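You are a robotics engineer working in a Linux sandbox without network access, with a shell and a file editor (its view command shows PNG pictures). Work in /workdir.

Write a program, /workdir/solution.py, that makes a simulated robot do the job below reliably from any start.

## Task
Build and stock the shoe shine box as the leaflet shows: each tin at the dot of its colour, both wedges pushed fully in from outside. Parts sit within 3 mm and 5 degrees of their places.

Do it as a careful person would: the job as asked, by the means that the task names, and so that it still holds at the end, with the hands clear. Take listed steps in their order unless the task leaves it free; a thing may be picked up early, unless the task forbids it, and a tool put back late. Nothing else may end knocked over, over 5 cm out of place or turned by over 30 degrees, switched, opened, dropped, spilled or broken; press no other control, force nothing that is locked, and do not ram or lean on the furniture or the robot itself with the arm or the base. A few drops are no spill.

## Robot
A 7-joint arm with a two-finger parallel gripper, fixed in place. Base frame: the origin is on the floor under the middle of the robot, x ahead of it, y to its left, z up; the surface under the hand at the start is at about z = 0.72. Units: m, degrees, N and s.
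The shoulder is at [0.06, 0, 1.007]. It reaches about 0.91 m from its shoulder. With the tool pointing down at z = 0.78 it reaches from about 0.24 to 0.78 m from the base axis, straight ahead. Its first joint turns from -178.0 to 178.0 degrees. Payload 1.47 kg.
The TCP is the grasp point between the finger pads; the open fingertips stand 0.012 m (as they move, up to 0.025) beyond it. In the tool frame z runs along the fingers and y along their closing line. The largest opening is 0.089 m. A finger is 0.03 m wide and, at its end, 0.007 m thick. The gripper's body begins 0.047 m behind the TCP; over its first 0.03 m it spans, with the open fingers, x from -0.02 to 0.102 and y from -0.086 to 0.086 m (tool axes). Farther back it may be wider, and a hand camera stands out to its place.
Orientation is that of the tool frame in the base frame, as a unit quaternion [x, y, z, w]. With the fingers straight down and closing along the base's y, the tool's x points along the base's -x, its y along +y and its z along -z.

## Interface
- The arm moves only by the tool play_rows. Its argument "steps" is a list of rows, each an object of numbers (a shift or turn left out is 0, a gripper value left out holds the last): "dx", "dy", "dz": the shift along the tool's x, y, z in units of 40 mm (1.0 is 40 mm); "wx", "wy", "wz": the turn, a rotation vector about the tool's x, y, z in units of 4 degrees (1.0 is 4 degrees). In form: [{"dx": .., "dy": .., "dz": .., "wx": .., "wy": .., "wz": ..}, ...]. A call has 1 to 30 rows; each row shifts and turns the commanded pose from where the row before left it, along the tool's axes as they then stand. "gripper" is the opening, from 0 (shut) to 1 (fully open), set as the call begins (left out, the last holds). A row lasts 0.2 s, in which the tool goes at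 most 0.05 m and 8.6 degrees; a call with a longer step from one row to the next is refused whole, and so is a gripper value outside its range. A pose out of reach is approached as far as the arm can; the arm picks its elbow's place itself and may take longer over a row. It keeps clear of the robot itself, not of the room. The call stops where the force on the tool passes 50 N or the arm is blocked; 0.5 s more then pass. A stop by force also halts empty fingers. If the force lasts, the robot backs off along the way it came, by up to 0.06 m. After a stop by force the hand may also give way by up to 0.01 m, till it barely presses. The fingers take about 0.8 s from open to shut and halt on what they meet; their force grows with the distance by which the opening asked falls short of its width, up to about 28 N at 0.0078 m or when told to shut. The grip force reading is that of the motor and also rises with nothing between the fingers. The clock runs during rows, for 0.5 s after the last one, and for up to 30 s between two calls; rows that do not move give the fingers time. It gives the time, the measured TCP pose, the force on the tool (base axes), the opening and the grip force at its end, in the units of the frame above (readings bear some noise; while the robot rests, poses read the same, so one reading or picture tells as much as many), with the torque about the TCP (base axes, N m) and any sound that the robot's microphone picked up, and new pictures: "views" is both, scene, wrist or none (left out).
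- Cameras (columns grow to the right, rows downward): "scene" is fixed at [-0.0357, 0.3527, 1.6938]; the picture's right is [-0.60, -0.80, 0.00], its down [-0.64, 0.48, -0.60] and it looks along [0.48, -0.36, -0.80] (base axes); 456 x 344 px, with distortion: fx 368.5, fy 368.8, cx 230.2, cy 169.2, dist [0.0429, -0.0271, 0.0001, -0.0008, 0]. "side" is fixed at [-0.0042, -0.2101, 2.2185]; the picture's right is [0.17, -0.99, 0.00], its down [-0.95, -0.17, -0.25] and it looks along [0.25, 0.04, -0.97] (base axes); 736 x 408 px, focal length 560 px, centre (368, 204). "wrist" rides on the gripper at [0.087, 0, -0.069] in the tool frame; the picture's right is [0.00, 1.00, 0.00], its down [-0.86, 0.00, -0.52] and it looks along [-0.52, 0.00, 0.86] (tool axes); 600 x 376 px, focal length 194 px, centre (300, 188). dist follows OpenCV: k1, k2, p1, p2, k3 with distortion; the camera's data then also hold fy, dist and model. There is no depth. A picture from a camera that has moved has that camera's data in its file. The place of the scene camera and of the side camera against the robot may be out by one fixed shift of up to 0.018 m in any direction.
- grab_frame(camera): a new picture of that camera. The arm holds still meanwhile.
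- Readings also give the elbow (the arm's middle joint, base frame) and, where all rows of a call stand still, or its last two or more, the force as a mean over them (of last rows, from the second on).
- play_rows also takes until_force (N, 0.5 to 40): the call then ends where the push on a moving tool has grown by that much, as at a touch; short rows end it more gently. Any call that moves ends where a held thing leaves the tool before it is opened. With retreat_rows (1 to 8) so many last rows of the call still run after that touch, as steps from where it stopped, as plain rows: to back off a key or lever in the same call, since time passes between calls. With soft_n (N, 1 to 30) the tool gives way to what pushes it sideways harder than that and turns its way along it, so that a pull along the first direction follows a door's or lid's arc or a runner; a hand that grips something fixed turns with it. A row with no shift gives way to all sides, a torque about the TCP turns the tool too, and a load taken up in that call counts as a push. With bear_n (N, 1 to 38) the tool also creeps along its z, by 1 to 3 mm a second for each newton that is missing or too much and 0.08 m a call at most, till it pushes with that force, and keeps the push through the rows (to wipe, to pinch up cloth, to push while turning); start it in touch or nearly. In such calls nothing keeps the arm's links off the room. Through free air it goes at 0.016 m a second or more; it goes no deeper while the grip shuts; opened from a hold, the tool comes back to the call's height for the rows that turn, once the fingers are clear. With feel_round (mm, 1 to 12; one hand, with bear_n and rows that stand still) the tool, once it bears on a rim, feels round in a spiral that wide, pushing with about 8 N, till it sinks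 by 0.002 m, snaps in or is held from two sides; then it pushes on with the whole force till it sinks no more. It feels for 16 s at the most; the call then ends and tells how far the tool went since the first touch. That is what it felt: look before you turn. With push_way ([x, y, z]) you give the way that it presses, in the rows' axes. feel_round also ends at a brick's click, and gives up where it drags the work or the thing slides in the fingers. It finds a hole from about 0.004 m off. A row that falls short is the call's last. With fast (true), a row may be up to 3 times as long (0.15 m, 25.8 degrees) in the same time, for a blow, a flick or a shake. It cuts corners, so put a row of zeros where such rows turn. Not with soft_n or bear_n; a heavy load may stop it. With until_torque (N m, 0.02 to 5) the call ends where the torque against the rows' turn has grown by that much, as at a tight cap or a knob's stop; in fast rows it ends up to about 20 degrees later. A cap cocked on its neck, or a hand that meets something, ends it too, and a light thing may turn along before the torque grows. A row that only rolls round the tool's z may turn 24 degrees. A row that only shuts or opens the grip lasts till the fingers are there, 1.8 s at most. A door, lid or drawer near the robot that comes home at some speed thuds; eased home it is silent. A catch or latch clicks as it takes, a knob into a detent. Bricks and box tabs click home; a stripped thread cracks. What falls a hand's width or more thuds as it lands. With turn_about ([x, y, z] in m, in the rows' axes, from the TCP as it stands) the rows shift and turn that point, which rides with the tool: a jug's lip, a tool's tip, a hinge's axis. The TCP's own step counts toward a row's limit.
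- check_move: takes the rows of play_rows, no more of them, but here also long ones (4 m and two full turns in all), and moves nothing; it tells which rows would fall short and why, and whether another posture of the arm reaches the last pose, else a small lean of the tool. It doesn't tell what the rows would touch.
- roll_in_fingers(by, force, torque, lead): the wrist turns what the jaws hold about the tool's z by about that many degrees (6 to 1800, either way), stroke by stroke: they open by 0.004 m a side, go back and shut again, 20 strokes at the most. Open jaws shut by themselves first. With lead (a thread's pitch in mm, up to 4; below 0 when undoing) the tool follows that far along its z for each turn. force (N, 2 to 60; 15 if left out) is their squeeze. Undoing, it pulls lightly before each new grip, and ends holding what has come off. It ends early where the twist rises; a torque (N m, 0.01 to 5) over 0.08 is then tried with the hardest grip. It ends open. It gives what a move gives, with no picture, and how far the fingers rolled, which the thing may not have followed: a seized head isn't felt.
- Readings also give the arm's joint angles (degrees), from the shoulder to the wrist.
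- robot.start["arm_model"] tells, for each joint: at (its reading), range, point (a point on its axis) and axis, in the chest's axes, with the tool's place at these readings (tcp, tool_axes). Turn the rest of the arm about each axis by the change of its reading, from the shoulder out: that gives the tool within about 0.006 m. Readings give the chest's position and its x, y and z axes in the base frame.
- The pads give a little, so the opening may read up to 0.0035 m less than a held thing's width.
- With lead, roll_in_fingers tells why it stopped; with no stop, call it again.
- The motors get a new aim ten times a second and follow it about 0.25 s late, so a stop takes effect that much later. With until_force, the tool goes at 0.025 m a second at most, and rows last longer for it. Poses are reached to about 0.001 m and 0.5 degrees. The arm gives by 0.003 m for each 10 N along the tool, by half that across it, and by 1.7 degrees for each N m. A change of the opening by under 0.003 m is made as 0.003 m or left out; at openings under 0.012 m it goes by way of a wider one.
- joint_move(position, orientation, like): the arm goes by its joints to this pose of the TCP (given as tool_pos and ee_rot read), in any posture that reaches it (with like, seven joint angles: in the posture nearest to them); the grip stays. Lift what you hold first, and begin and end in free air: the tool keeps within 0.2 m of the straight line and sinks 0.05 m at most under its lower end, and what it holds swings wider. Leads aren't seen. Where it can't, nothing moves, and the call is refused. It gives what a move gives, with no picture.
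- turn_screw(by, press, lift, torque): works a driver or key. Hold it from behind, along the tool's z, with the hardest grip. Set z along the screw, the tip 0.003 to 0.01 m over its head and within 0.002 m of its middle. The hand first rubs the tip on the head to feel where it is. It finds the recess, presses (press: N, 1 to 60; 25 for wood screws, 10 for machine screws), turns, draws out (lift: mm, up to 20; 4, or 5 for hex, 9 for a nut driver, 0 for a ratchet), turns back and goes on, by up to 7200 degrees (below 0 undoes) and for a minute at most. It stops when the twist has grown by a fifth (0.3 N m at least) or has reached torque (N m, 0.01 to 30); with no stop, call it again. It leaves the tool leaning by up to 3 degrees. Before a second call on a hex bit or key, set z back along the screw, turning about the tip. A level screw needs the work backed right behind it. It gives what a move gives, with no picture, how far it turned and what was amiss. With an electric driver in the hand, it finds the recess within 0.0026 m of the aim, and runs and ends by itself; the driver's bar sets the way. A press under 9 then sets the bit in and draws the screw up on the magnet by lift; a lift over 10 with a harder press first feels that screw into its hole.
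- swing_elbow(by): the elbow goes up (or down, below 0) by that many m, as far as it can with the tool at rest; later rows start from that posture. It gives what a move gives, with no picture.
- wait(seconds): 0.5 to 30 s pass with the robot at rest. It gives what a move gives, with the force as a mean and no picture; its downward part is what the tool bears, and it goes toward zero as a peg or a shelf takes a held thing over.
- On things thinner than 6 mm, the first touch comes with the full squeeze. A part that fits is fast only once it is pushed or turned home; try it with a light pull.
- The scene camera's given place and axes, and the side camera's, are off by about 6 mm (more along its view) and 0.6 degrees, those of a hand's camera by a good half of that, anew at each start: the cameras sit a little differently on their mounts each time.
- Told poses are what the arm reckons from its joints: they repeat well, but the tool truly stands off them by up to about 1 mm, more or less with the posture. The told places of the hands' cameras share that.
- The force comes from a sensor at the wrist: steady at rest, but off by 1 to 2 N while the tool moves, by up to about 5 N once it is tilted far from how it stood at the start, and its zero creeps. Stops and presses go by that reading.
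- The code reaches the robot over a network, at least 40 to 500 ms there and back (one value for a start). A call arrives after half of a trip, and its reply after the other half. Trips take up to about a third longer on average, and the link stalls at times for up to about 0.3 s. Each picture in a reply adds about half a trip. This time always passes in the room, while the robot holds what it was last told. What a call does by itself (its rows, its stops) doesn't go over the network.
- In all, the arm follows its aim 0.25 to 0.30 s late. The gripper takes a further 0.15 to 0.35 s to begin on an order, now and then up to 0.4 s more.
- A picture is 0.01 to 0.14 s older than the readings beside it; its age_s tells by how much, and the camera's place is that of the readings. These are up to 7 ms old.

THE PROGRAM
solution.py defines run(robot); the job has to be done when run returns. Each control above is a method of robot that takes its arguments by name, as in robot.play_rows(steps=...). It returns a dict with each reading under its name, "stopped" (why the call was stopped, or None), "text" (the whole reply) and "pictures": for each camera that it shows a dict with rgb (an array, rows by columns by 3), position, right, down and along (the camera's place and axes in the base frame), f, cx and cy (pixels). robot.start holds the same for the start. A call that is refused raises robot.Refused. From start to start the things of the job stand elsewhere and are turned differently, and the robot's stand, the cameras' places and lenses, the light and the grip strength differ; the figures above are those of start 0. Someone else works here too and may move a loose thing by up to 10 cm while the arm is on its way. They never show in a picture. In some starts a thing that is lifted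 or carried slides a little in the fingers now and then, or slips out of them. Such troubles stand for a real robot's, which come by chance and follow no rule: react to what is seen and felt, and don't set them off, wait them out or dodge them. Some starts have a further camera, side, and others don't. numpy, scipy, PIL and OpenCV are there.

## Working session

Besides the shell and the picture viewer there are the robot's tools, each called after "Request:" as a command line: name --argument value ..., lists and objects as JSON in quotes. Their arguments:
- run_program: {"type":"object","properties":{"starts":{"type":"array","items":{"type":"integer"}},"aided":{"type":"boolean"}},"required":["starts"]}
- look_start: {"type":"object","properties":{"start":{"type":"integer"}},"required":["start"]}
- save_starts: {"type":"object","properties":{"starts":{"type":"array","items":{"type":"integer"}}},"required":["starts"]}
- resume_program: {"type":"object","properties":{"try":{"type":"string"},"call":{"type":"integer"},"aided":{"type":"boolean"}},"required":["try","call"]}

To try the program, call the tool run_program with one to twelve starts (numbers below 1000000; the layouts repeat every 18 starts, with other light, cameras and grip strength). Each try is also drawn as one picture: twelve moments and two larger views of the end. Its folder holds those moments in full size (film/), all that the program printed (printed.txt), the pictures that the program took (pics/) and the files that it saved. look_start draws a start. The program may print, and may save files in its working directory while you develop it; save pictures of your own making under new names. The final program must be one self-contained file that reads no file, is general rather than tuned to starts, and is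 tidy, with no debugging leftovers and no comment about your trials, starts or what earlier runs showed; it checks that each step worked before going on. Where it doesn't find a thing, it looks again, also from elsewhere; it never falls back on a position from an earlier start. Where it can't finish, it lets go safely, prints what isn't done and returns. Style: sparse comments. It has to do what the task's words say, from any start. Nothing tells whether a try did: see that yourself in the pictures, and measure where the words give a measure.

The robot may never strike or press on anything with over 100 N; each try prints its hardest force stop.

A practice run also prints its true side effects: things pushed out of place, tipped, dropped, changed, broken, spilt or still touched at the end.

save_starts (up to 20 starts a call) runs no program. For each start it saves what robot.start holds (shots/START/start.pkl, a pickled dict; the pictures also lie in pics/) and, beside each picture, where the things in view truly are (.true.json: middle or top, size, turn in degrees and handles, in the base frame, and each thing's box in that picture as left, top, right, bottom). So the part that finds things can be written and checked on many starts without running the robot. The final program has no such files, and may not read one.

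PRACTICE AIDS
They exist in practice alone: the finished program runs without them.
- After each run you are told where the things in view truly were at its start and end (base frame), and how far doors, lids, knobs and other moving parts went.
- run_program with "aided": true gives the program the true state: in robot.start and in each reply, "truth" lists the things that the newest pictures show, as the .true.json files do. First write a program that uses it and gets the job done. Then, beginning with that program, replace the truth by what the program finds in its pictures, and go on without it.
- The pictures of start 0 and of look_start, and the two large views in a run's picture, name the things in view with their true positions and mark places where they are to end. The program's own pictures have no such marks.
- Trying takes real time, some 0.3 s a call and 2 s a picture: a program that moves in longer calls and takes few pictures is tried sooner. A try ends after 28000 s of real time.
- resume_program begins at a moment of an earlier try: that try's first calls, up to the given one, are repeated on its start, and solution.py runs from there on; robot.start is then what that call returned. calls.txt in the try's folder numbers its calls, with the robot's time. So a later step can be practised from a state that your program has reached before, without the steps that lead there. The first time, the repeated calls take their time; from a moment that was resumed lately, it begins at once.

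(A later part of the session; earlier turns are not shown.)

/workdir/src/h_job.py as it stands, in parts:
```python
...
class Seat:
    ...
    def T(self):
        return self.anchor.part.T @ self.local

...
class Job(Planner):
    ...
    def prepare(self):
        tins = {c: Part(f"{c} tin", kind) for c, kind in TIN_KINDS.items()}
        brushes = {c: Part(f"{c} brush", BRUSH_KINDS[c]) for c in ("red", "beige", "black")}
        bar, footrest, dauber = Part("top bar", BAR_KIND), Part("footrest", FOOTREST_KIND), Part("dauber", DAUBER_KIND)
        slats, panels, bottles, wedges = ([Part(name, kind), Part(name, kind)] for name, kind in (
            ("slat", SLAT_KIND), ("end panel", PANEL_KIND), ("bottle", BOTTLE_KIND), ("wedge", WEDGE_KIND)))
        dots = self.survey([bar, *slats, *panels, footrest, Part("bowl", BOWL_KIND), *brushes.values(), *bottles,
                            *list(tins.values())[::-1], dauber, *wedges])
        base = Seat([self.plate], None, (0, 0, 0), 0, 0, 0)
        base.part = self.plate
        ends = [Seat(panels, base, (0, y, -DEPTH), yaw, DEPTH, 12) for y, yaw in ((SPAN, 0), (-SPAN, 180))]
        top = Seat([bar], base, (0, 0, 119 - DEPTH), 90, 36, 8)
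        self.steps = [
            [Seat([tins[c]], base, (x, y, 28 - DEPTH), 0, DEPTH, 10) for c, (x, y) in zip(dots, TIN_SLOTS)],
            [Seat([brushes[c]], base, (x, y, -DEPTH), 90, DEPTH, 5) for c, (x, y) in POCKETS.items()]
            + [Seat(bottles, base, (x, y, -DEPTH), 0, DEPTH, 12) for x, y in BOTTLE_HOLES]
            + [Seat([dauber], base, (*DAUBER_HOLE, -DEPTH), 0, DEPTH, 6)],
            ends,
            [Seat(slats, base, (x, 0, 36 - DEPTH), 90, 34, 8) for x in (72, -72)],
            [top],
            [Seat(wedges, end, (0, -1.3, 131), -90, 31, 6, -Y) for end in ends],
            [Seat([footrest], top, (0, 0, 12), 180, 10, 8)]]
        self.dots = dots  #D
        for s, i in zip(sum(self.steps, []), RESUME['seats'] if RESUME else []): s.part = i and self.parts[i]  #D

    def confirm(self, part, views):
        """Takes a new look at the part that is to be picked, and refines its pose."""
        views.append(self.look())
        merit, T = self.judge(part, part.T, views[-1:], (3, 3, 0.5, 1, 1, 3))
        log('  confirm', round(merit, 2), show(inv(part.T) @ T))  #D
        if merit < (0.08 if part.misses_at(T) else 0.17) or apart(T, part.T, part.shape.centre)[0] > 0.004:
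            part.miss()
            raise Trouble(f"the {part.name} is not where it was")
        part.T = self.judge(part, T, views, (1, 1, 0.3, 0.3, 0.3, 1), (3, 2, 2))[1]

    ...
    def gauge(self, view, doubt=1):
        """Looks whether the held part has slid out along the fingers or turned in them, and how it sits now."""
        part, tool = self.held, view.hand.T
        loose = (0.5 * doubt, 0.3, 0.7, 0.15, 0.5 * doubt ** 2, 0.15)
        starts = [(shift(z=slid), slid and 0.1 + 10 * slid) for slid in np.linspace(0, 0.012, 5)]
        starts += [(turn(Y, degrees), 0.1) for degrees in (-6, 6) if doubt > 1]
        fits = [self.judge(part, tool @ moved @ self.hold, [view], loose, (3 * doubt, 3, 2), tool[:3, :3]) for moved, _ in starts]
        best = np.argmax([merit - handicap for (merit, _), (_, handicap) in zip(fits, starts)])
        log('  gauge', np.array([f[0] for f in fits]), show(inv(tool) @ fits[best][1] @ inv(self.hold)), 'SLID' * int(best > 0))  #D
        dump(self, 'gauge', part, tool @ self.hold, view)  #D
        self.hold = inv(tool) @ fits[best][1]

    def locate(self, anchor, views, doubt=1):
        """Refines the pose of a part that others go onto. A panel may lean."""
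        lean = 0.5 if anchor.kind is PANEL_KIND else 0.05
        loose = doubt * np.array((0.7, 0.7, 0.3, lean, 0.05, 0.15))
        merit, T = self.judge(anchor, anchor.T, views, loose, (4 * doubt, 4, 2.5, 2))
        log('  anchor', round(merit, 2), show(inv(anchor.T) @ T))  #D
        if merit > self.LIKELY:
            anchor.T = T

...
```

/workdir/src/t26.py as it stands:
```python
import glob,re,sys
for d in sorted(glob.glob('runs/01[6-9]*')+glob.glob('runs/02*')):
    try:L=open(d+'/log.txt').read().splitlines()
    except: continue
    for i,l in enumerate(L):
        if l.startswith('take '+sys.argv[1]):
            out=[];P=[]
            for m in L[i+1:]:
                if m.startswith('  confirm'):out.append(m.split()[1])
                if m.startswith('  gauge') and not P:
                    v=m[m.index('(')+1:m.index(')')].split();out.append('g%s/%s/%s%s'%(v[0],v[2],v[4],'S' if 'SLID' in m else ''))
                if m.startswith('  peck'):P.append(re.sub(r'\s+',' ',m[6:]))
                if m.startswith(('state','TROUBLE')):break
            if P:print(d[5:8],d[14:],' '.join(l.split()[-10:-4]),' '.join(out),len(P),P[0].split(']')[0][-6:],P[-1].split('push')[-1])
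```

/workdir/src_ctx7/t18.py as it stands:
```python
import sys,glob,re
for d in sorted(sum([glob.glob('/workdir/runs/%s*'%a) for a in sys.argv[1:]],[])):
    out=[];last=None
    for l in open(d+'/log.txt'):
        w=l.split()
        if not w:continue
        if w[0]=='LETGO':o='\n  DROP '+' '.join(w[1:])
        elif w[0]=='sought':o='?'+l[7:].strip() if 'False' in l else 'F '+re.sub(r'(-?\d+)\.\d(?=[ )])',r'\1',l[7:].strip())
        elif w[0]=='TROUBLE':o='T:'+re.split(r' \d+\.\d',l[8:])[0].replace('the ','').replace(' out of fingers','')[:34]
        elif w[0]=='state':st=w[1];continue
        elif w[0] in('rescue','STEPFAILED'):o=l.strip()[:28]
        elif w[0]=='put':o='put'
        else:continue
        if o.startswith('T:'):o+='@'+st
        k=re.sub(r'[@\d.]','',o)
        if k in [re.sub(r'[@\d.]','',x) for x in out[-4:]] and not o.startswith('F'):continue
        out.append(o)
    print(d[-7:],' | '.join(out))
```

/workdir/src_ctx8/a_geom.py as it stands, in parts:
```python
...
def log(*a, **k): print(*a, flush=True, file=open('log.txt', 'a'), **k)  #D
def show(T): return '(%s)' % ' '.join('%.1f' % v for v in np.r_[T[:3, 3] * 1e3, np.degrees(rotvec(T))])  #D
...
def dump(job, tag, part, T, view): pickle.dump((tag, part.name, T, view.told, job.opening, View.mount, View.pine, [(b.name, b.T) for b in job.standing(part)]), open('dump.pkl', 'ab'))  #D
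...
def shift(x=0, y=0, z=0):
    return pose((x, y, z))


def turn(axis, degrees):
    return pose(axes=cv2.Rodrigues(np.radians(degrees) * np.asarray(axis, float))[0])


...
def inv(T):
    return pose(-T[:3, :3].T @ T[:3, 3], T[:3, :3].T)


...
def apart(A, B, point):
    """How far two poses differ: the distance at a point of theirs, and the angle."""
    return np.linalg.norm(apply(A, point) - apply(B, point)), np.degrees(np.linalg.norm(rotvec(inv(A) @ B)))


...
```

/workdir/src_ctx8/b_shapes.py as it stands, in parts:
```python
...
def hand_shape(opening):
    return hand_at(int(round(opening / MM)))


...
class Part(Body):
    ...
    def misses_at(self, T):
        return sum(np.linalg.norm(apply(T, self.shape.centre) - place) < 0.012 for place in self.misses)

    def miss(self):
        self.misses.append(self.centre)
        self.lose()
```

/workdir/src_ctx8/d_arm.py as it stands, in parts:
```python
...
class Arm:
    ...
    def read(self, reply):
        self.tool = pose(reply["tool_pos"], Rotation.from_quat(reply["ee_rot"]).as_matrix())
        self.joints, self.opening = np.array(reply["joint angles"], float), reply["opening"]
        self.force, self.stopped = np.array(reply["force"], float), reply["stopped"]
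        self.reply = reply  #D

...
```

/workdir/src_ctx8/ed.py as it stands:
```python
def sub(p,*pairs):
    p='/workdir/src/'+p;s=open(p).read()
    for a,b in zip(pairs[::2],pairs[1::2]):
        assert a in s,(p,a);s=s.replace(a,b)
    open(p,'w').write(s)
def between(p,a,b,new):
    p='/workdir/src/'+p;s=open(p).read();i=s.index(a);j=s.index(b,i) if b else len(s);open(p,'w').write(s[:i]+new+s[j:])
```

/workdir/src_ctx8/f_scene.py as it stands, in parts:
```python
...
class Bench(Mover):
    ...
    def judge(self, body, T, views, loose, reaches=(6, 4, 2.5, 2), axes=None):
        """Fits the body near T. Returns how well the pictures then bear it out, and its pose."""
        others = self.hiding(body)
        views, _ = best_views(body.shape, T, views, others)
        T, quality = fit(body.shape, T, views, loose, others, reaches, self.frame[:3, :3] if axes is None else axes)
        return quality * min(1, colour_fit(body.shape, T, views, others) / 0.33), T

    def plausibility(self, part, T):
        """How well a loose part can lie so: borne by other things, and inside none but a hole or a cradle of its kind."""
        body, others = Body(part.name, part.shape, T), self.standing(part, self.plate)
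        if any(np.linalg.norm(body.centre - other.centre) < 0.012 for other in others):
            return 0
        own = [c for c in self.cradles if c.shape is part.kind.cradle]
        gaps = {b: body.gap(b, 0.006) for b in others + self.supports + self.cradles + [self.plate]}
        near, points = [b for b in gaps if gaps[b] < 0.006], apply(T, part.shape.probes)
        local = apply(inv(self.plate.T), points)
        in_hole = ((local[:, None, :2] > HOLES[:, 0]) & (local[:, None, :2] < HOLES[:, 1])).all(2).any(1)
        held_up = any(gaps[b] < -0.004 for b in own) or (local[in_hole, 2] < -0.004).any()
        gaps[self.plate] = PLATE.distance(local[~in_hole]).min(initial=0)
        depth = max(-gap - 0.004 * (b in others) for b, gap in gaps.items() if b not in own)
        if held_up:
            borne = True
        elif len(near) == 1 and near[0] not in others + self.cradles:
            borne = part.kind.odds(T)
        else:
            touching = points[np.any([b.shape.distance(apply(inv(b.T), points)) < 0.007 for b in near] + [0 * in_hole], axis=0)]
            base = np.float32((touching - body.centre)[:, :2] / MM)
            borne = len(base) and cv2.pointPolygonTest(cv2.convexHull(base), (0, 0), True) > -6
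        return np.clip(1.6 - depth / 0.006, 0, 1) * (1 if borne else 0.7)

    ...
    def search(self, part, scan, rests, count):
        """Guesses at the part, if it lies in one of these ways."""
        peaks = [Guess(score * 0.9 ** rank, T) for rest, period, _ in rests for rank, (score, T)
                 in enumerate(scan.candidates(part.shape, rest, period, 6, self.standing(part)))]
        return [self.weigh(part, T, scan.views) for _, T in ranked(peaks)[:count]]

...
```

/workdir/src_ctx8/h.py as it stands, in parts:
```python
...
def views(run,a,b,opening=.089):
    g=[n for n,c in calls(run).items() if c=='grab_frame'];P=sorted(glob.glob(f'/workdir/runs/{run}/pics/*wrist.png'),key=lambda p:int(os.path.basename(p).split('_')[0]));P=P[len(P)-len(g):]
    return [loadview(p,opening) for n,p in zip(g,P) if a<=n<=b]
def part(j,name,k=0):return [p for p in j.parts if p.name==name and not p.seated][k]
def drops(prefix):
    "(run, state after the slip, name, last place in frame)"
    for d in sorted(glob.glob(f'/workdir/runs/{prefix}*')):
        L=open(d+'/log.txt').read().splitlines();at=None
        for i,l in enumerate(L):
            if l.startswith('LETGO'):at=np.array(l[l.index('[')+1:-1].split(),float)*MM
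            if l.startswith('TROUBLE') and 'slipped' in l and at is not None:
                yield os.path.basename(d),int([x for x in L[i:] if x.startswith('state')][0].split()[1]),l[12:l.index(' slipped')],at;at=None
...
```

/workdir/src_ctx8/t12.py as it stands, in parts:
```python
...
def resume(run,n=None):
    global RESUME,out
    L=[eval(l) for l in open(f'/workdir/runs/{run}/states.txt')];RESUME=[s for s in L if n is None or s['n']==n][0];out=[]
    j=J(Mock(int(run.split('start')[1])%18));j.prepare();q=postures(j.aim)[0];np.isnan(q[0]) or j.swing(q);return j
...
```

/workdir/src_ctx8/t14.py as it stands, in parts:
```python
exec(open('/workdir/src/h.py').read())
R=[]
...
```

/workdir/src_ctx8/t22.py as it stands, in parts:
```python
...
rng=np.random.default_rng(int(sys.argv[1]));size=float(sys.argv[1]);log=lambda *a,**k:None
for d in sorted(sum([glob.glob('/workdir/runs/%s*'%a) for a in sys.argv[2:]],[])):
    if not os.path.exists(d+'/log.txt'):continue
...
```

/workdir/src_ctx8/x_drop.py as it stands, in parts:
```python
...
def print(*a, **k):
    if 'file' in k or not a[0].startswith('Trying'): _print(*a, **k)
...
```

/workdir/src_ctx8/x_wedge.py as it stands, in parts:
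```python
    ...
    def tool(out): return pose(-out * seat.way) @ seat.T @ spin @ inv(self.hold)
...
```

```bash
cd /workdir; export OMP_NUM_THREADS=1 OPENBLAS_NUM_THREADS=1; sed -n 1,/__name__/p src/t12.py; cat > src/t27.py <<'E'
# confirm with shifted starts, on all first confirms of runs
exec(open('/workdir/src/h.py').read())
for d in sorted(sum([glob.glob('/workdir/runs/%s*'%a) for a in sys.argv[1:]],[])):
    run=os.path.basename(d);L=open(d+'/log.txt').read().splitlines()
    for i,l in enumerate(L):
        if l.startswith('take') and L[i-1].startswith('plan') and L[i-2].startswith('state') and L[i+1].startswith('  confirm'):
            n=int(L[i-2].split()[1]);name=l[5:l.index(' grip')];j=resume(run,n);V=views(run,n+1,n+14)
            if not V:continue
            v=V[0];P=[p for p in j.parts if p.name==name and not p.seated and p.T is not None];p=min(P,key=lambda p:np.linalg.norm(p.centre-v.hand.T[:3,3]))
            v.hand.shape=hand_shape(.06 if name=='footrest' else .035)
            F=[j.judge(p,p.T@shift(x=x),[v],(3,3,.5,1,1,3)) for x in (0,-.0045,.0045,-.009,.009)];b=np.argmax([f[0] for f in F])
            if name=='footrest' or F[b][0]>F[0][0]+.03:print(run,name,L[i+1].split()[1],' '.join('%.2f/%.1f'%(m,1e3*(inv(p.T)@T)[0,3]) for m,T in F),flush=True)
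E
time python src/t27.py 021 019_start100 017_start73 020_start108
```

```text
# offline: restore a state of a run and plan on from there on the mock: t12.py run n
exec(open('/workdir/src/mock.py').read())
src=open('/workdir/src/t9.py').read();exec(src[src.index('class J(Job)'):src.index('verbose=')]);del J.survey
def resume(run,n=None):
    global RESUME,out
    L=[eval(l) for l in open(f'/workdir/runs/{run}/states.txt')];RESUME=[s for s in L if n is None or s['n']==n][0];out=[]
    j=J(Mock(int(run.split('start')[1])%18));j.prepare();q=postures(j.aim)[0];np.isnan(q[0]) or j.swing(q);return j
def rel(j,T):return show(inv(j.frame)@T)
if __name__=='__main__':
017_start73 beige brush 0.87 0.66/-0.7 0.85/-3.2 0.62/-0.5 0.83/-3.1 0.36/5.8
017_start73 footrest 0.71 0.71/0.8 0.87/-3.7 0.64/5.2 0.69/-8.3 0.55/9.7
019_start100 footrest 0.52 0.52/-1.0 0.84/-5.3 0.53/3.7 0.48/-9.9 0.39/8.2
020_start108 footrest 0.68 0.68/-0.3 0.84/-4.7 0.64/4.1 0.73/-9.4 0.46/8.7
021_start108 footrest 0.84 0.84/-1.6 0.74/-6.4 0.69/2.7 0.60/-9.9 0.66/7.0
021_start110 footrest 0.86 0.86/0.1 0.43/-4.1 0.46/4.3 0.46/-8.9 0.50/9.1
021_start122 footrest 0.87 0.87/-0.6 0.69/-5.1 0.70/3.8 0.31/-9.7 0.61/8.3
021_start123 bottle 0.78 0.78/0.6 0.72/-4.3 0.90/4.6 0.58/-8.7 0.75/8.5
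021_start123 footrest 0.71 0.71/0.3 0.87/-4.1 0.64/4.8 0.71/-8.8 0.38/9.3
021_start123 footrest 0.72 0.72/0.1 0.87/-4.2 0.66/4.5 0.72/-8.8 0.38/8.9
021_start123 footrest 0.7 0.70/0.0 0.86/-4.5 0.65/4.5 0.70/-9.0 0.42/9.0
021_start123 footrest 0.71 0.71/0.1 0.87/-4.4 0.66/4.5 0.71/-8.9 0.42/9.0
021_start123 footrest 0.71 0.71/0.1 0.88/-4.5 0.67/4.5 0.71/-9.0 0.39/9.1
021_start124 black brush 0.43 0.43/0.3 0.51/-3.9 0.37/4.3 0.40/-7.2 0.45/8.6
021_start124 bottle 0.68 0.68/-0.2 0.65/-4.7 0.71/4.7 0.56/-9.4 0.63/9.5
021_start124 footrest 0.82 0.82/0.4 0.69/-4.1 0.68/4.9 0.35/-8.7 0.58/9.3
021_start125 footrest 0.92 0.92/0.7 0.51/-3.8 0.56/4.8 0.52/-8.3 0.47/9.7
021_start129 footrest 0.86 0.86/-0.5 0.70/-5.1 0.71/3.9 0.65/-9.7 0.65/8.3
021_start98 footrest 0.92 0.92/-0.3 0.51/-4.5 0.54/4.0 0.45/-9.1 0.45/8.6
real	0m46.348s
user	0m44.226s
sys	0m0.770s
```

```bash
cd /workdir; cat > /tmp/e.py <<'E'
exec(open('/workdir/src/ed.py').read())
F='h_job.py'
sub('f_scene.py',"    def plausibility(self, part, T):",'''    def favourite(self, body, starts, *options):
        """Judges the body from each start, a pose with a handicap. Returns the result that wins."""
        fits = [self.judge(body, T, *options) for T, _ in starts]
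        self.merits = np.array([f[0] for f in fits])  #D
        return fits[np.argmax([merit - handicap for (merit, _), (_, handicap) in zip(fits, starts)])]

    def plausibility(self, part, T):''')
between(F,"        merit, T = self.judge(part, part.T, views[-1:], (3, 3, 0.5, 1, 1, 3))","            part.miss()",'''        starts = [(part.T @ shift(x), x and 0.06) for x in (0, -0.0045, 0.0045)]  # a fit may settle between ribs or tufts
        merit, T = self.favourite(part, starts, views[-1:], (3, 3, 0.5, 1, 1, 3))
        log('  confirm', round(merit, 2), show(inv(part.T) @ T), self.merits)  #D
        if merit < (0.08 if part.misses_at(T) else 0.17) or all(apart(T, start, part.shape.centre)[0] > 0.004 for start, _ in starts):
''')
between(F,"        starts = [(shift(z=slid), slid","    def locate(",'''        starts = [(tool @ shift(z=slid) @ self.hold, slid and 0.1 + 10 * slid) for slid in np.linspace(0, 0.012, 5)]
        starts += [(tool @ turn(Y, degrees) @ self.hold, 0.1) for degrees in (-6, 6) if doubt > 1]
        _, T = self.favourite(part, starts, [view], loose, (3 * doubt, 3, 2), tool[:3, :3])
        log('  gauge', self.merits, show(inv(tool) @ T @ inv(self.hold)), 'SLID' * int(_ != self.merits[0]))  #D
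        dump(self, 'gauge', part, tool @ self.hold, view)  #D
        self.hold = inv(tool) @ T

''')
E
python /tmp/e.py; for n in "black tin" "brown tin" "red tin" "blue tin" "black brush" "beige brush" bottle dauber "end panel" slat "top bar"; do echo "$n: $(python src/t26.py "$n" | grep -E '^(019|021)' | python -c "
import sys,re,collections
c=collections.Counter();bad=[]
for l in sys.stdin:
    n=int(re.search(r'g\S+ (\d+) ',l)[1]);c[n]+=1
    if n>3:bad.append(l[:7]+':%d'%n)
print(sorted(c.items()),bad)")"; done; python src/t18.py 021 | cut -c1-170 | head -70
```

```text
black tin: [(1, 13), (2, 2), (3, 1)] []
brown tin: [(1, 14), (2, 1), (3, 1)] []
red tin: [(1, 13), (2, 2), (3, 1)] []
blue tin: [(1, 14), (2, 1), (4, 1)] ['021 122:4']
black brush: [(1, 16), (4, 1), (6, 2)] ['021 122:4', '021 124:6', '021 124:6']
beige brush: [(1, 16)] []
bottle: [(1, 37), (3, 2), (21, 2)] ['019 106:21', '019 106:21']
dauber: [(1, 16)] []
end panel: [(1, 31), (2, 1), (40, 1)] ['019 98 :40']
slat: [(1, 30), (3, 1), (4, 1)] ['019 101:4']
top bar: [(1, 10), (2, 2), (3, 1), (4, 2), (6, 1), (40, 1)] ['019 105:40', '019 107:4', '021 110:4', '021 125:6']
start108 put
start110 put
start122 put | T:slat slipped@399 | F slat 0.79 | T:wedge slipped@476 | F wedge 0.86
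start123 put | T:footrest does not go in@517
start124 F red brush 0.63 | F black brush 0.67 | put
start125 put
start129 put
_start98 T:bottle slipped@195 | F bottle 0.91 | put
```

```bash
cd /workdir; python src/t26.py "top bar" | cut -c1-150; awk '/take top bar/{f=1} f{print; n++} n>75{exit}' runs/019_start105/log.txt | cut -c1-120 | awk '/peck/{p++; if(p>6){if(p%7)next}} !/peck/{p=0} {print}'; awk '/take top bar/{f=1} f{print; n++} n>13{exit}' runs/021_start125/log.txt | cut -c1-120
```

```text
016 57 (-0.0 0.0 20.6 0.0 180.0 0.0) 0.91 0.88 g-0.3/-0.1/-0.2 0.88 0.86 g-0.4/0.1/-0.0 g-0.0/0.0/-0.0 1  -0.42  [ 0.41 -0.08 -0.42]
016 57 (-0.0 0.0 20.6 0.0 180.0 0.0) 0.88 0.86 g-0.4/-0.2/-0.1 g-0.1/-0.1/-0.0 4  35.96  [-0.9 -0.13 -0.54]
016 58 (-0.0 0.0 20.6 180.0 -0.0 0.0) 0.85 0.85 g-0.3/-0.1/-0.4 0.95 0.94 g0.0/-0.0/0.0 g0.0/-0.1/0.0 1  -0.26  [ 0.25 -0.03 -0.26]
016 58 (-0.0 0.0 20.6 0.0 180.0 0.0) 0.84 0.82 g-0.2/-0.1/-0.2 g-0.1/-0.0/-0.1 6  36.26  [ 0.58 -1.66 -0.04]
016 60 (-0.0 0.0 20.6 0.0 180.0 0.0) 0.86 0.83 g-0.2/-0.1/-0.2 0.86 0.84 g-0.2/0.0/0.0 g0.0/0.0/-0.0 1  -1.51  [-0.15 -0.13 -1.61]
016 60 (-0.0 0.0 20.6 0.0 180.0 0.0) 0.86 0.81 g-0.3/-0.3/-0.1 g-0.2/-0.2/-0.1 4  36.16  [-0.72 -0.04 0.06]
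016 62 (-0.0 0.0 20.6 0.0 180.0 0.0) 0.9 0.8 g-0.1/-0.2/-0.1 g-0.1/0.0/-0.0 4  35.7   [-0.65 0.66 -0.2 ]
016 63 (-0.0 0.0 20.6 180.0 -0.0 0.0) 0.83 0.82 g-0.3/-0.1/-0.3 0.91 0.89 g0.1/0.1/-0.0 g-0.1/0.3/-0.1 1 5 0.45  [ 0.33 -0.05 0.45]
016 63 (-0.0 0.0 20.6 0.0 180.0 0.0) 0.85 0.79 g-0.3/-0.3/-0.1 g-0.1/-0.1/-0.0 4  35.83  [ 0.41 -0.72 -0.27]
016 66 (6.0 0.0 24.6 0.0 180.0 0.0) 0.89 0.85 g-0.2/-0.2/-0.3 0.95 0.93 g0.2/0.0/-0.0 g0.0/-0.1/0.1 1  -0.1   [ 0.13 0.2 -0.1 ]
016 66 (-6.0 0.0 24.6 180.0 -0.0 0.0) 0.86 0.88 g0.2/-0.2/-0.2 g0.1/-0.3/0.2 1  -0.1   [ 0.49 0.3 -0.1 ]
016 69 (4.6 0.0 24.0 178.5 0.0 -23.5) 0.82 0.81 g-0.2/-0.0/0.0 g-0.1/0.0/-0.0 6  35.72  [ 0.5 0.66 -0.08]
016 70 (-0.0 0.0 20.6 0.0 180.0 0.0) 0.86 0.85 g-0.0/0.0/-0.3 0.94 0.93 g-0.1/0.1/-0.0 g-0.1/-0.1/0.1 1  -0.11  [ 0.73 -0.15 -0.11]
016 70 (-0.0 0.0 20.6 0.0 180.0 0.0) 0.86 0.82 g-0.1/0.4/-0.1 g-0.1/0.1/0.0 6  35.75  [ 0.14 -1.43 -0.45]
017 72 (-0.0 0.0 20.6 180.0 -0.0 0.0) 0.92 0.9 g-0.4/-0.1/-0.2 g-0.2/0.1/-0.0 1  -0.34  [ 0.07 0.3 -0.34]
017 73 (-0.0 0.0 20.6 0.0 180.0 0.0) 0.93 0.9 g0.1/3.8/0.4S g0.0/0.3/0.0 1 1 0.9   [0.06 0.4 0.9 ]
017 74 (-0.0 0.0 20.6 0.0 180.0 0.0) 0.89 0.88 g-0.5/-0.5/0.0 g-0.2/0.2/-0.2 1  -0.24  [ 0.29 0.48 -0.24]
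017 77 (-0.0 0.0 20.6 180.0 -0.0 0.0) 0.94 0.94 g-0.5/-0.3/-0.1 g-0.2/0.1/0.0 1  22.3   [ 0.04 0.18 -0.6 ]
017 79 (-0.0 0.0 28.1 0.0 180.0 0.0) 0.85 0.89 g0.2/0.0/-0.3 g0.1/-0.1/0.0 1  -0.38  [ 0.31 0.51 -0.38]
017 82 (-0.0 0.0 20.6 180.0 -0.0 0.0) 0.93 0.87 g-0.3/0.1/-0.2 g-0.2/0.1/-0.0 1  -0.41  [ 0.43 0.53 -0.51]
017 85 (-0.0 0.0 20.6 0.0 180.0 0.0) 0.94 0.92 g0.1/0.3/-0.2 g0.0/0.0/-0.0 4  35.54  [-0.44 0.51 -0.46]
017 86 (-0.0 0.0 20.6 180.0 -0.0 0.0) 0.91 0.89 g0.2/0.0/0.1 g0.1/-0.1/0.1 4  35.47  [ 0.45 -0.81 -0.73]
017 89 (-0.0 0.0 20.6 0.0 180.0 0.0) 0.91 0.89 g0.2/0.2/-0.0 g0.2/-0.1/0.1 1  -0.53  [ 0.26 -0.45 -0.53]
018 104 (-0.0 0.0 20.6 0.0 180.0 0.0) 0.91 0.89 g-0.1/-0.6/-0.1 g0.1/-0.1/-0.0 1  -0.7   [ 0.56 0.02 -0.8 ]
018 93 (-0.0 0.0 20.6 180.0 -0.0 0.0) 0.96 0.92 g0.1/0.2/-0.2 g0.0/0.0/-0.0 1  -0.73  [ 0.23 0.26 -0.73]
018 95 (-0.0 0.0 20.6 180.0 -0.0 0.0) 0.94 0.92 g-0.2/-0.3/-0.1 g-0.0/-0.0/-0.0 4  35.74  [ 0.13 0.87 -0.16]
018 96 (-0.0 0.0 20.6 180.0 -0.0 0.0) 0.91 0.88 g0.1/-0.2/-0.1 g0.1/-0.1/-0.0 1  -0.3   [ 0.46 -0.27 -0.3 ]
018 99 (-0.0 0.0 20.6 0.0 180.0 0.0) 0.87 0.82 g-0.4/-0.3/-0.1 g-0.1/0.0/-0.0 1  -0.35  [ 0.28 0.22 -0.45]
019 100 (-0.0 0.0 20.6 180.0 -0.0 0.0) 0.94 0.91 g-0.1/-0.3/0.2 g-0.1/0.2/-0.3 1  -0.04  [ 0.04 -0.04 -0.14]
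019 101 (-0.0 0.0 20.6 0.0 180.0 0.0) 0.93 0.89 g0.1/0.1/-0.2 g0.0/-0.0/-0.0 2  35.28  [-0.03 -0.78 -0.72]
019 102 (-6.0 0.0 28.1 180.0 -0.0 0.0) 0.87 0.91 g-0.4/-0.1/-0.2 g-0.1/0.1/0.0 1  -0.5   [-0.14 0.26 -0.5 ]
019 105 (4.6 0.0 24.0 178.5 0.0 -23.5) 0.89 0.9 g-0.3/0.2/-0.0 g-0.1/0.1/-0.0 40  19.28  [ 4.47 -6.73 35.01] 
019 105 (-1.2 0.0 25.6 178.5 0.0 -23.5) 0.89 0.9 g-0.2/-0.0/-0.2 g-0.1/0.1/0.0 1  -0.73  [ 0.57 -0.28 -0.73]
019 106 (-0.0 0.0 20.6 0.0 180.0 0.0) 0.92 0.9 g-0.3/-0.3/-0.2 g-0.1/-0.0/0.0 1 2 22.   [ 0.14 -0.4 -0.6 ]
019 107 (-0.0 0.0 20.6 0.0 180.0 0.0) 0.91 0.9 g0.2/0.0/0.1 g0.1/-0.1/0.0 4  35.49  [ 1.47 -0.45 -0.71]
019 94 (-0.0 0.0 20.6 0.0 180.0 0.0) 0.9 0.9 g0.1/0.1/-0.1 g0.1/0.0/-0.0 1  -0.45  [ 0.02 0.03 -0.45]
019 98 (-0.0 0.0 20.6 0.0 180.0 0.0) 0.94 0.89 g-0.4/-0.3/-0.1 g-0.1/0.0/-0.0 3  35.2   [-0.28 0.61 -1. ]
020 108 (-0.0 0.0 20.6 180.0 -0.0 0.0) 0.9 0.82 g0.1/-0.0/-0.1 g0.0/0.0/-0.0 1  -0.22  [-0.2 -0.66 -0.22]
020 109 (-0.0 0.0 20.6 0.0 180.0 0.0) 0.91 0.9 g-0.4/-0.2/-0.2 g-0.1/0.0/0.0 1  -0.43  [-0.3 0.05 -0.43]
020 110 (-0.0 0.0 20.6 0.0 180.0 0.0) 0.91 0.9 g-0.3/-0.0/-0.1 g-0.1/0.1/-0.0 1  -0.49  [-0.25 0.43 -0.59]
020 111 (-0.0 0.0 20.6 0.0 180.0 0.0) 0.94 0.91 g-0.2/-0.2/-0.1 g-0.0/-0.0/-0.0 1 8 0.1   [0.03 0.48 0.1 ]
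020 113 (-0.0 0.0 20.6 0.0 180.0 0.0) 0.93 0.9 g-0.0/-0.3/-0.1 g0.1/-0.3/0.2 4  35.94  [-0.22 0.52 -0.26]
020 115 (-0.0 0.0 28.1 0.0 180.0 0.0) 0.89 0.89 g-0.1/0.1/-0.2 g-0.1/0.1/-0.0 1  -0.64  [ 0.02 -0.01 -0.64]
020 117 (-0.0 0.0 20.6 180.0 -0.0 0.0) 0.9 0.89 g-0.0/0.1/0.0 g-0.1/0.1/-0.1 3  35.43  [-0.18 -0.47 -0.77]
020 121 (-0.0 0.0 20.6 0.0 180.0 0.0) 0.96 0.91 g-0.1/-0.2/-0.1 g-0.0/-0.0/-0.0 1  -0.48  [ 0.21 -0.45 -0.48]
021 108 (-0.0 0.0 20.6 0.0 180.0 0.0) 0.95 0.87 g0.2/-0.0/-0.0 g0.1/0.0/-0.1 2  35.56  [-0.76 -0.46 -0.74]
021 110 (-0.0 0.0 20.6 0.0 180.0 0.0) 0.91 0.95 g-0.1/0.2/0.1 g-0.0/0.0/0.0 4  35.55  [ 1.9 -0.37 -0.65]
021 122 (-0.0 0.0 20.6 180.0 -0.0 0.0) 0.9 0.9 g-0.2/-0.3/0.4 g-0.2/0.3/-0.4 1  -0.46  [ 0.31 0.25 -0.46]
021 123 (4.6 0.0 24.0 178.5 0.0 -23.5) 0.86 0.91 g-0.3/0.1/-0.1 g-0.2/0.1/0.0 1  -0.37  [ 0.98 -0.18 -0.37]
021 124 (-0.0 0.0 20.6 0.0 180.0 0.0) 0.94 0.91 g0.2/-0.1/-0.0 g0.1/-0.1/-0.0 1  -0.25  [ 0.54 -0.06 -0.25]
021 125 (-0.0 0.0 20.6 0.0 180.0 0.0) 0.91 0.9 g-0.1/-0.2/-0.1 g-0.0/-0.0/-0.0 6  35.53  [ 0.04 -0.83 -0.57]
021 129 (-0.0 0.0 20.6 180.0 -0.0 0.0) 0.96 0.91 g-0.3/-0.3/-0.1 g-0.1/0.0/-0.0 1  -0.27  [ 0.04 0.29 -0.37]
021 98 (-0.0 0.0 20.6 180.0 -0.0 0.0) 0.95 0.95 g-0.4/-0.2/-0.0 g-0.1/0.0/0.1 1  -0.64  [ 0.47 0.09 -0.74]
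take top bar grip (4.6 0.0 24.0 178.5 0.0 -23.5) tilt 11 t 803.4
  confirm 0.89 (0.4 -0.2 -0.1 0.1 0.1 0.0)
  confirm 0.9 (0.1 0.1 -0.3 0.0 0.0 0.0)
  gauge [0.95 0.86 0.32 0.11 0.09] (-0.3 -0.2 0.2 0.1 -0.0 0.2) 
  anchor 0.0 (0.0 0.0 0.0 -0.0 -0.0 -0.0)
  gauge [0.97 0.8  0.35 0.1  0.09] (-0.1 -0.0 0.1 -0.0 -0.0 0.0) 
  anchor 0.0 (0.0 0.0 0.0 -0.0 -0.0 -0.0)
  peck [-0.2  -0.   19.28]  push [ 1.1  -0.8  17.68]
  peck [ 0.6  -1.   17.48]  push [ 1.   -1.3  17.08]
  peck [ 1.2  -0.2  17.98]  push [ 1.2  -0.2  17.68]
  peck [ 0.2  -0.8  18.18]  push [ 0.2  -0.7  17.58]
  peck [ 2.4  -2.4  17.28]  push [ 2.7  -2.5  17.38]
  peck [ 0.7   0.1  18.58]  push [ 0.8   0.1  17.78]
  peck [ 1.1  -2.7  16.88]  push [ 1.6  -3.   16.88]
  peck [ 1.8  -1.4  17.08]  push [ 2.   -1.6  17.08]
  gauge [0.9  0.68 0.65 0.19 0.2 ] (2.1 -0.0 -0.1 -0.0 -7.1 0.0) 
  anchor 0.0 (0.0 0.0 0.0 -0.0 -0.0 -0.0)
  peck [ 6.27 -5.63 35.21] 
  peck [ 6.27 -6.23 35.01] 
  peck [ 6.37 -4.83 35.11] 
  peck [ 5.17 -5.43 35.21] 
  peck [ 7.37 -6.73 35.31] 
  peck [ 5.17 -3.93 35.01] 
  peck [ 5.77 -7.13 35.11] 
  peck [ 3.97 -2.93 35.01] 
TROUBLE the top bar does not go in 1092.5 637 None [-1.1 -1.3 -2.2]
  gauge [0.88 0.82 0.32 0.09 0.1 ] (0.2 0.1 -0.1 -0.0 -0.1 -0.0) 
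  put down (-0.4 -0.4 -0.4 -0.1 0.1 -0.1)
  lies 0.9 (0.0 -1.1 -0.1 0.2 -0.1 -0.1)
state 649 1112.6
state 649 1112.6
plan top bar [0, 1] 4.18 effort 0 2
take top bar grip (-1.2 0.0 25.6 178.5 0.0 -23.5) tilt 11 t 1112.6
  confirm 0.89 (0.2 0.0 -0.0 0.0 0.1 0.0)
  confirm 0.9 (-0.2 -0.0 -0.2 -0.1 -0.0 -0.0)
  gauge [0.95 0.92 0.29 0.09 0.08] (-0.2 -0.2 -0.0 0.0 -0.2 0.0) 
  anchor 0.0 (0.0 0.0 0.0 -0.0 -0.0 -0.0)
  gauge [0.96 0.92 0.31 0.09 0.08] (-0.1 -0.0 0.1 -0.0 0.0 0.0) 
  anchor 0.0 (0.0 0.0 0.0 -0.0 -0.0 -0.0)
  peck [ 0.57 -0.18 -0.73]  push [ 0.57 -0.28 -0.73]
  review top bar 1 0.94 (-0.3 -1.1 -0.4 -0.0 -0.2 -0.0) 0.94 (-0.3 -1.1 -0.4 -0.1 -0.2 -0.0)
state 674 1149.5
state 674 1149.5
plan wedge [0, 1] 4.88 effort 0 2
take wedge grip (-26.0 0.0 32.0 180.0 -0.0 0.0) tilt 0 t 1149.5
  confirm 0.84 (-0.3 0.3 -0.0 -0.1 -0.1 -0.8)
  confirm 0.83 (-0.2 -0.1 -0.0 -0.1 -0.0 -0.8)
  gauge [0.72 0.42 0.34 0.23 0.28] (-0.2 -0.1 -0.0 -0.0 0.0 0.0) 
  anchor 0.71 (0.1 -0.0 -0.0 0.1 0.0 -0.0)
  gauge [0.75 0.39 0.45 0.31 0.34] (0.1 -0.0 0.1 -0.0 -0.1 0.0) 
  anchor 0.72 (0.2 -0.2 -0.1 0.0 -0.0 -0.0)
  touch -0.5433963725578472
take top bar grip (-0.0 0.0 20.6 180.0 -0.0 0.0) tilt 0 t 525.0
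  confirm 0.9 (-0.4 0.2 -0.2 -0.1 -0.2 0.1)
  confirm 0.91 (0.1 0.2 -0.2 -0.0 0.2 0.0)
  gauge [0.95 0.65 0.43 0.11 0.09] (-0.2 -0.3 0.2 0.0 -0.2 -0.1) 
  put down (0.2 0.2 -0.4 -0.1 0.1 -0.0)
  lies 0.91 (-0.0 -0.7 -0.5 -0.1 -0.1 0.1)
state 335 555.5
plan slat [0, 1] 2.99 effort 0 2
take slat grip (56.0 0.0 45.8 180.0 -0.0 0.0) tilt 0 t 555.5
  confirm 0.96 (-0.2 0.0 -0.0 -0.0 -0.2 -0.1)
  confirm 0.95 (0.1 -0.1 -0.0 0.0 -0.2 0.0)
  gauge [0.53 0.47 0.68 0.65 0.79] (-0.4 -0.3 12.0 -0.0 0.1 -0.0) SLID
  anchor 0.82 (1.0 0.1 -0.1 0.0 -0.0 0.0)
  gauge [0.91 0.88 0.68 0.72 0.67] (-0.1 -0.1 -0.0 -0.0 0.0 0.0) 
```

```bash
cd /workdir; python src/t18.py 020 | cut -c1-900; grep -n -B3 -A3 "^refused" runs/020_start121/log.txt | cut -c1-420 | head -30; cat src/x_drop.py
```

```text
start108 F end panel 0.69 (89 -260 55 t0 ok) | F dauber 0.57 (128 -361 25 t0 ok) | T:black tin does not sit in its plac@227 | ?black tin 0.38 true [((33, 103, 14), 90)] | T:black tin was not found@296 | STEPFAILED the black tin was | 
  DROP black brush [ -41 -262 107] | T:black brush slipped@576 | F black brush 0.76 (-77 -249 -5 t87 ok) | put | 
  DROP bottle [ 44 -449 149] | T:bottle slipped@698 | F bottle 0.74 (32 -502 -17 t87 ok) | 
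  DROP dauber [ 132 -361 162] | T:dauber slipped@766 | F dauber 0.66 (129 -360 27 t0 ok) | T:dauber does not sit in its place@824 | F dauber 0.45 (-31 -108 32 t1 ok) | F end panel 0.69 (89 -260 56 t0 ok) | F dauber 0.54 (104 268 -3 t85 BAD ((-31, -109, 34), 0)) | F wedge 0.72 (-126 -277 -12 t0 ok) | F end panel 0.69 (89 -260 56 t0 ok) | T:no grip gets dauber to its place@1017 | rescue dauber False | STEPFAILED no grip gets the  | 
  DROP end panel [ 59 -213 166] | T:end panel slipped@1052 | F end panel 0.57 (55 -138 35 t46 ok) | put | T:no grip gets slat to its place@1187 | rescue slat True | T:fingers missed slat@1191 | F slat 0.76 (4 -200 -3 t0 ok) | F dauber 0.41 (69 151 2 t90 BAD ((-31, -109, 34), 0)) | 
  DROP top bar [162 -1 113] | T:top bar slipped@1361 | F top bar 0.82 (160 -1 -3 t0 ok)
start109 
  DROP red tin [ 42 396 145] | T:red tin slipped@90 | F red tin 0.39 (-67 -555 -7 t34 BAD ((47, 753, -742), 180)) | T:no grip gets red tin to its place@160 | 
  DROP blue tin [131 395 161] | T:blue tin slipped@162 | F blue tin 0.78 (133 464 -15 t79 BAD ((134, 464, -16), 13)) | put | rescue red tin True | T:fingers missed red tin@233 | ?red tin 0.38 true [((47, 753, -742), 180)] | T:red tin was not found@307 | F red tin 0.41 (-62 -605 0 t162 BAD ((47, 753, -742), 180)) | rescue red tin True | T:fingers missed red tin@441 | F red tin 0.43 (-82 -556 0 t32 BAD ((47, 753, -742), 180)) | T:red tin is not where it was@555 | ?red tin 0.38 true [((47, 753, -742), 180)] | T:red tin was not found@621 | STEPFAILED the red tin was n | 
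  DROP black brush [-123 -335 116] | T:black brush slipped@665 | F black brush 0.76 (-190 -358 -13 t93 BAD ((-187, -357, -10), 106)) | put | F black brush 0.67 (-158 -322 27 t85 ok) | 
  DROP beige brush [ -7 -187 110] | T:beige brush slipped@747 | F beige brush 0.47 (266 -396 -11 t72 BAD ((25, -64, 17), 180)) | T:no grip gets beige brush to its pl@821 | T:hand met something on its way@823 | put | STEPFAILED the hand met some | 
  DROP end panel [ 51 194 164] | T:end panel slipped@1042 | F end panel 0.74 (42 188 55 t0 ok) | put | 
  DROP slat [ 7 201 117] | T:slat slipped@1134 | F slat 0.73 (12 183 -9 t120 ok) | 
  DROP slat [ 8 -202 143] | F slat 0.77 (10 -193 5 t3 ok) | T:no grip gets slat to its place@1206 | rescue slat True | T:slat slipped@1208 | F slat 0.67 (3 -342 -17 t89 ok) | put | 
  DROP top bar [162 0 111] | T:top bar slipped@1288 | F top bar 0.78 (161 0 -3 t0 ok) | 
  DROP footrest [-157 389 152] | T:footrest slipped@1415 | F footrest 0.88 (-147 404 -9 t0)
start110 F red brush 0.61 (-68 -581 -2 t11) | 
  DROP brown tin [130 335 143] | T:brown tin slipped@75 | F brown tin 0.64 (131 296 0 t80 BAD ((131, 296, -1), 174)) | T:no grip gets brown tin to its plac@110 | rescue brown tin True | T:brown tin is not where it was@164 | F brown tin 0.55 (131 296 -2 t84 BAD ((131, 296, -1), 174)) | put | F brown tin 0.85 (-137 265 5 t0 BAD ((-137, 265, 6), 90)) | 
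  DROP black brush [-109 -365 119] | T:black brush slipped@310 | F black brush 0.8 (-109 -365 -5 t0 ok) | 
  DROP beige brush [ -5 -425 147] | T:beige brush slipped@355 | F beige brush 0.85 (-6 -424 -4 t0 ok) | T:bottle is not where it was@427 | F bottle 0.76 (194 -573 -18 t89 ok) | T:no grip gets bottle to its place@441 | rescue bottle True | 
  DROP bottle [ 195 -576 117] | T:bottle slipped@466 | F bottle 0.73 (231 -390 -19 t89 ok) | T:fingers missed bottle@490 | F bottle 0.68 (239 -393 -18 t89 ok) | rescue bottle True | T:bottle slipped@515 | F bottle 0.81 (244 -366 -17 t87 ok) | F bottle 0.77 (258 -346 -18 t87 ok) | rescue bottle False | T:no grip gets bottle to its place@553 | STEPFAILED no grip gets the  | T:end panel does not go in@559 | put | T:end panel does not sit in its plac@642 | F end panel 0.76 (5 138 72 t7 ok) | 
  DROP end panel [ 44 -187 181] | T:end panel slipped@789 | F end panel 0.75 (35 -173 55 t0 ok) | T:end panel does not sit in its plac@833 | F end panel 0.76 (-19 138 75 t8 ok) | T:end panel does not go in@851 | put | F end panel 0.75 (-10 139 73 t8 ok) | 
  DROP slat [ 10 -202 187] | T:slat slipped@1024 | F slat 0.79 (-1 -208 -2 t0 ok) | 
  DROP top bar [164 2 151] | T:top bar slipped@1075 | F top bar 0.87 (162 1 -3 t0 ok) | 
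  DROP wedge [-185 149 118] | T:wedge slipped@1119 | F wedge 0.51 (-71 147 6 t87 BAD ((-96, -245, -12), 0)) | 
  DROP wedge [ -92 -248 137] | F wedge 0.76 (-107 -237 -15 t95 ok) | T:no grip gets wedge to its place@1223 | put | rescue wedge True | T:fingers missed wedge@1289 | F wedge 0.57 (-84 145 -10 t88 BAD ((1, -138, 127), 0)) | F wedge 0.4 (251 -325 -28 t96 BAD ((2, -141, 127), 0)) | rescue wedge False | T:no grip gets wedge to its place@1435 | STEPFAILED no grip gets the 
start111 
  DROP black brush [ -73 -362 103] | T:black brush slipped@149 | F black brush 0.83 (-111 -304 2 t134 ok) | put | 
  DROP wedge [-127 -95 107] | T:wedge slipped@509 | F wedge 0.8 (-128 -93 -13 t0 ok) | 
  DROP footrest [-127 395 153] | T:footrest slipped@588 | F footrest 0.89 (-123 423 -9 t0)
start113 F red brush 0.64 (-67 -583 -3 t7) | 
  DROP black tin [ 42 337 162] | T:black tin slipped@51 | F black tin 0.68 (35 297 -3 t92 BAD ((35, 296, -2), 175)) | put | 
  DROP bottle [-16 -87 121] | T:bottle slipped@258 | F bottle 0.77 (62 -101 14 t90 ok) | 
  DROP wedge [-112 -288 172] | T:wedge slipped@538 | F wedge 0.73 (-102 -381 -16 t153 ok) | T:no grip gets wedge to its place@561 | rescue wedge True | F wedge 0.79 (-97 -320 -11 t0 ok) | T:wedge is not where it was@582 | F wedge 0.83 (-147 -381 -12 t0 ok)
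start115 
  DROP dauber [ 123 -355 163] | T:dauber slipped@252 | F dauber 0.54 (76 -461 -19 t93 ok) | put | 
  DROP end panel [ 82 -245 167] | T:end panel slipped@406 | F end panel 0.77 (69 -226 55 t0 ok) | 
  DROP slat [ 7 -200 123] | T:slat slipped@471 | F slat 0.78 (7 -205 4 t3 ok) | T:wedge is not where it was@596 | F wedge 0.79 (-133 -129 -15 t0 ok) | 
  DROP wedge [-134 -127 96] | T:wedge slipped@610 | F wedge 0.84 (-132 -122 -12 t0 ok) | 
  DROP footrest [-99 399 158] | T:footrest slipped@668 | F footrest 0.9 (-135 409 -10 t0)
start117 
  DROP brown tin [132 336 143] | T:brown tin slipped@65 | F brown tin 0.74 (87 329 8 t0 BAD ((87, 330, 9), 90)) | 
  DROP red tin [ 43 395 157] | T:red tin slipped@112 | F red tin 0.75 (43 394 8 t0 BAD ((42, 395, 6), 90)) | 
  DROP blue tin [133 395 151] | T:blue tin slipped@158 | F blue tin 0.81 (136 467 -3 t0 BAD ((137, 469, -3), 90)) | 
  DROP beige brush [ -17 -447 152] | T:beige brush slipped@237 | F beige brush 0.77 (-12 -464 -6 t8 ok) | put | 
  DROP top bar [164 -0 120] | T:top bar slipped@477 | F top bar 0.85 (162 1 -3 t0 ok) | 
  DROP wedge [-119 -270 119] | T:wedge slipped@528 | F wedge 0.73 (-97 -276 -14 t83 ok) | 
  DROP wedge [-175 302 165] | F wedge 0.55 (-77 100 23 t12 BAD ((-98, -276, -16), 90)) | T:no grip gets wedge to its place@628 | rescue wedge False | STEPFAILED no grip gets the  | 
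  DROP footrest [-89 396 140] | T:footrest slipped@640 | F footrest 0.87 (-80 414 -8 t0) | rescue wedge False | T:no grip gets wedge to its place@686 | STEPFAILED no grip gets the 
start121 
  DROP black brush [ -7 -28 100] | T:black brush slipped@148 | F black brush 0.6 (-114 32 -9 t11 BAD ((-109, 31, -5), 180)) | T:hand met something on its way@207 | T:no grip gets black brush to its pl@216 | 
  DROP beige brush [-129 -442 116] | T:beige brush slipped@218 | F beige brush 0.85 (-128 -439 -4 t0 ok) | rescue black brush True | put | F black brush 0.49 (-122 -413 -17 t0 BAD ((-121, -413, -5), 180)) | 
  DROP slat [ 9 201 175] | T:slat slipped@523 | F slat 0.76 (11 200 -3 t0 ok) | 
  DROP slat [ 10 -203 171] | F slat 0.74 (5 -181 -7 t99 ok) | T:no grip gets slat to its place@594 | rescue slat True | put | T:fingers missed slat@596 | F slat 0.65 (-8 -443 -18 t92 ok) | T:a move was refused: it found no wa@666 | STEPFAILED a move was refuse | 
  DROP top bar [163 -0 173] | T:top bar slipped@798 | F top bar 0.88 (162 -1 -3 t0 ok) | put
265-take slat grip (61.4 0.0 39.3 173.9 0.0 -46.6) tilt 90 t 1464.5
266-  confirm 0.86 (-0.3 0.1 -1.1 -0.0 0.0 -0.3)
267-  confirm 0.75 (-0.3 0.4 -0.6 -0.2 0.1 0.1)
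268:refused 3 [-74.4   4.8   3.2 167.9  79.   90.7 -82.4] [-76.66 -57.03  -0.   157.55  86.44 105.94 -10.72] it found no way there; nothing moved
269:refused 2 [-75.6 -26.4   1.6 162.6  82.5  98.2 -46.3] [-76.66 -57.03  -0.   157.55  86.44 105.94 -10.72] it found no way there; nothing moved
270:refused 1 [-75.6 -26.4   1.6 162.6  82.5  98.2 -46.3] [-76.13 -41.71   0.8  160.08  84.47 102.07 -28.51] it found no way there; nothing moved
271:refused 0 [-72.7 -34.4  -1.5 161.5  82.9  98.4 -36.9] [-76.13 -41.71   0.8  160.08  84.47 102.07 -28.51] it found no way there; nothing moved
272-TROUBLE a move was refused: it found no way there; nothing moved 1489.3 701 None [-0.3  0.3 -1.2]
273-  gauge [0.63 0.49 0.41 0.22 0.2 ] (0.0 -0.1 0.1 0.0 -0.0 0.0) 
274-  put down (0.2 -0.8 0.3 0.4 0.3 -0.0)
--
279-take slat grip (61.4 0.0 39.3 173.9 0.0 -46.6) tilt 90 t 1511.9
280-  confirm 0.87 (-0.0 -0.0 -0.2 -0.0 -0.0 0.0)
281-  confirm 0.79 (-0.3 0.1 -0.8 -0.1 0.1 0.1)
282:refused 3 [-66.4   4.4  -4.5 168.   79.1  90.9 -82. ] [-76.63 -56.8   -0.   157.25  86.07 106.1  -10.67] it found no way there; nothing moved
283:refused 2 [-68.7 -26.6  -4.8 162.6  82.   97.2 -46. ] [-76.63 -56.8   -0.   157.25  86.07 106.1  -10.67] it found no way there; nothing moved
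284:refused 1 [-68.7 -26.6  -4.8 162.6  82.   97.2 -46. ] [-72.66 -41.7   -2.4  159.93  84.04 101.65 -28.34] it found no way there; nothing moved
285:refused 0 [-68.3 -33.9  -5.6 161.   82.4  98.3 -37.4] [-72.66 -41.7   -2.4  159.93  84.04 101.65 -28.34] it found no way there; nothing moved
286-TROUBLE a move was refused: it found no way there; nothing moved 1531.9 729 None [-0.3  0.5 -0.9]
287-  gauge [0.67 0.52 0.43 0.22 0.19] (0.1 -0.1 0.2 0.0 -0.1 0.0) 
288-  put down (0.3 -0.3 0.1 0.1 0.2 -0.2)
--
293-take slat grip (61.4 0.0 39.3 173.9 0.0 -46.6) tilt 90 t 1554.0
294-  confirm 0.86 (0.4 -0.0 -0.3 0.0 -0.1 0.0)
295-  confirm 0.81 (-0.4 0.2 -0.3 -0.0 0.1 0.1)
296:refused 3 [-66.7   5.1  -4.2 167.7  79.2  91.3 -82.6] [-76.61 -56.85  -0.   157.58  86.36 106.13 -10.84] it found no way there; nothing moved
297:refused 2 [-69.  -26.1  -4.5 162.7  82.4  97.5 -46.5] [-76.61 -56.85  -0.   157.58  86.36 106.13 -10.84] it found no way there; nothing moved
298:refused 1 [-69.  -26.1  -4.5 162.7  82.4  97.5 -46.5] [-72.8  -41.47  -2.25 160.14  84.38 101.81 -28.67] it found no way there; nothing moved
299:refused 0 [-68.6 -33.9  -5.3 161.3  82.7  98.4 -37.2] [-72.8  -41.47  -2.25 160.14  84.38 101.81 -28.67] it found no way there; nothing moved
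300-TROUBLE a move was refused: it found no way there; nothing moved 1574.4 757 None [-0.2  0.5 -1.1]
# practice only: lets go of some parts in mid-carry, to exercise the recovery
ODDS = {"tin": .15, "brush": .3, "bottle": .25, "dauber": .5, "panel": .3, "slat": .3, "bar": .4, "wedge": .35, "footrest": .5}
_print = print
def print(*a, **k):
    if 'file' in k or not a[0].startswith('Trying'): _print(*a, **k)
class Job(Job):
    rng, dropped, TRIES = None, [], 5
    def travel(self, goal):
        self.rng = self.rng or np.random.default_rng(int(self.robot.start['pictures']['wrist']['rgb'].sum()))
        p = self.held
        if p and p not in self.dropped and np.linalg.norm((goal - self.tool)[:3, 3]) > .08:
            self.dropped.append(p)
            if self.rng.random() < ODDS[p.name.split()[-1]]:
                stop = self.route(goal)[0]
                mid = self.joints + self.rng.uniform(.1, .8) * (stop - self.joints)
                self.swing(mid)
                way = unit((tool_at(stop) - self.tool)[:3, 3]) @ self.aim[:3, :3] * .012 / .04
                log('LETGO', p.name, (apply(inv(self.frame) @ self.tool @ self.hold, p.shape.centre) * 1e3).round())
                self.read(self.robot.play_rows(steps=[dict(zip(('dx', 'dy', 'dz'), way.tolist()))] * 3, gripper=(self.width + .012) / FULL_OPENING))
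                self.aim = self.tool
                self.grip(0)
                self.check()
        super().travel(goal)
    def look(self):
        r = self.robot.grab_frame(camera="wrist"); t = r.get('truth') or []
        for x in (t['things'] if isinstance(t, dict) else t): self.true.append(x)
        return View(r["pictures"]["wrist"], self.opening)
    def look_for(self, part):
        self.true = []
        super().look_for(part)
        seen = {(tuple((apply(inv(self.frame), np.array(x['centre'])) * 1e3).round().astype(int).tolist()), x.get('tilt')) for x in self.true if all(w in x['name'] for w in part.name.split())}
        log('  TRUE', part.T is not None and (apply(inv(self.frame), part.centre) * 1e3).round(), part.T is not None and round(angle(part.T[:3, 2], Z)), seen)
    true = []
    def complete(self, step):
        try: super().complete(step)
        except Trouble as e:
            log('STEPFAILED', e); _print('STEP FAILED', e)
            if step[0].name in ('end panel', 'top bar'): raise
```

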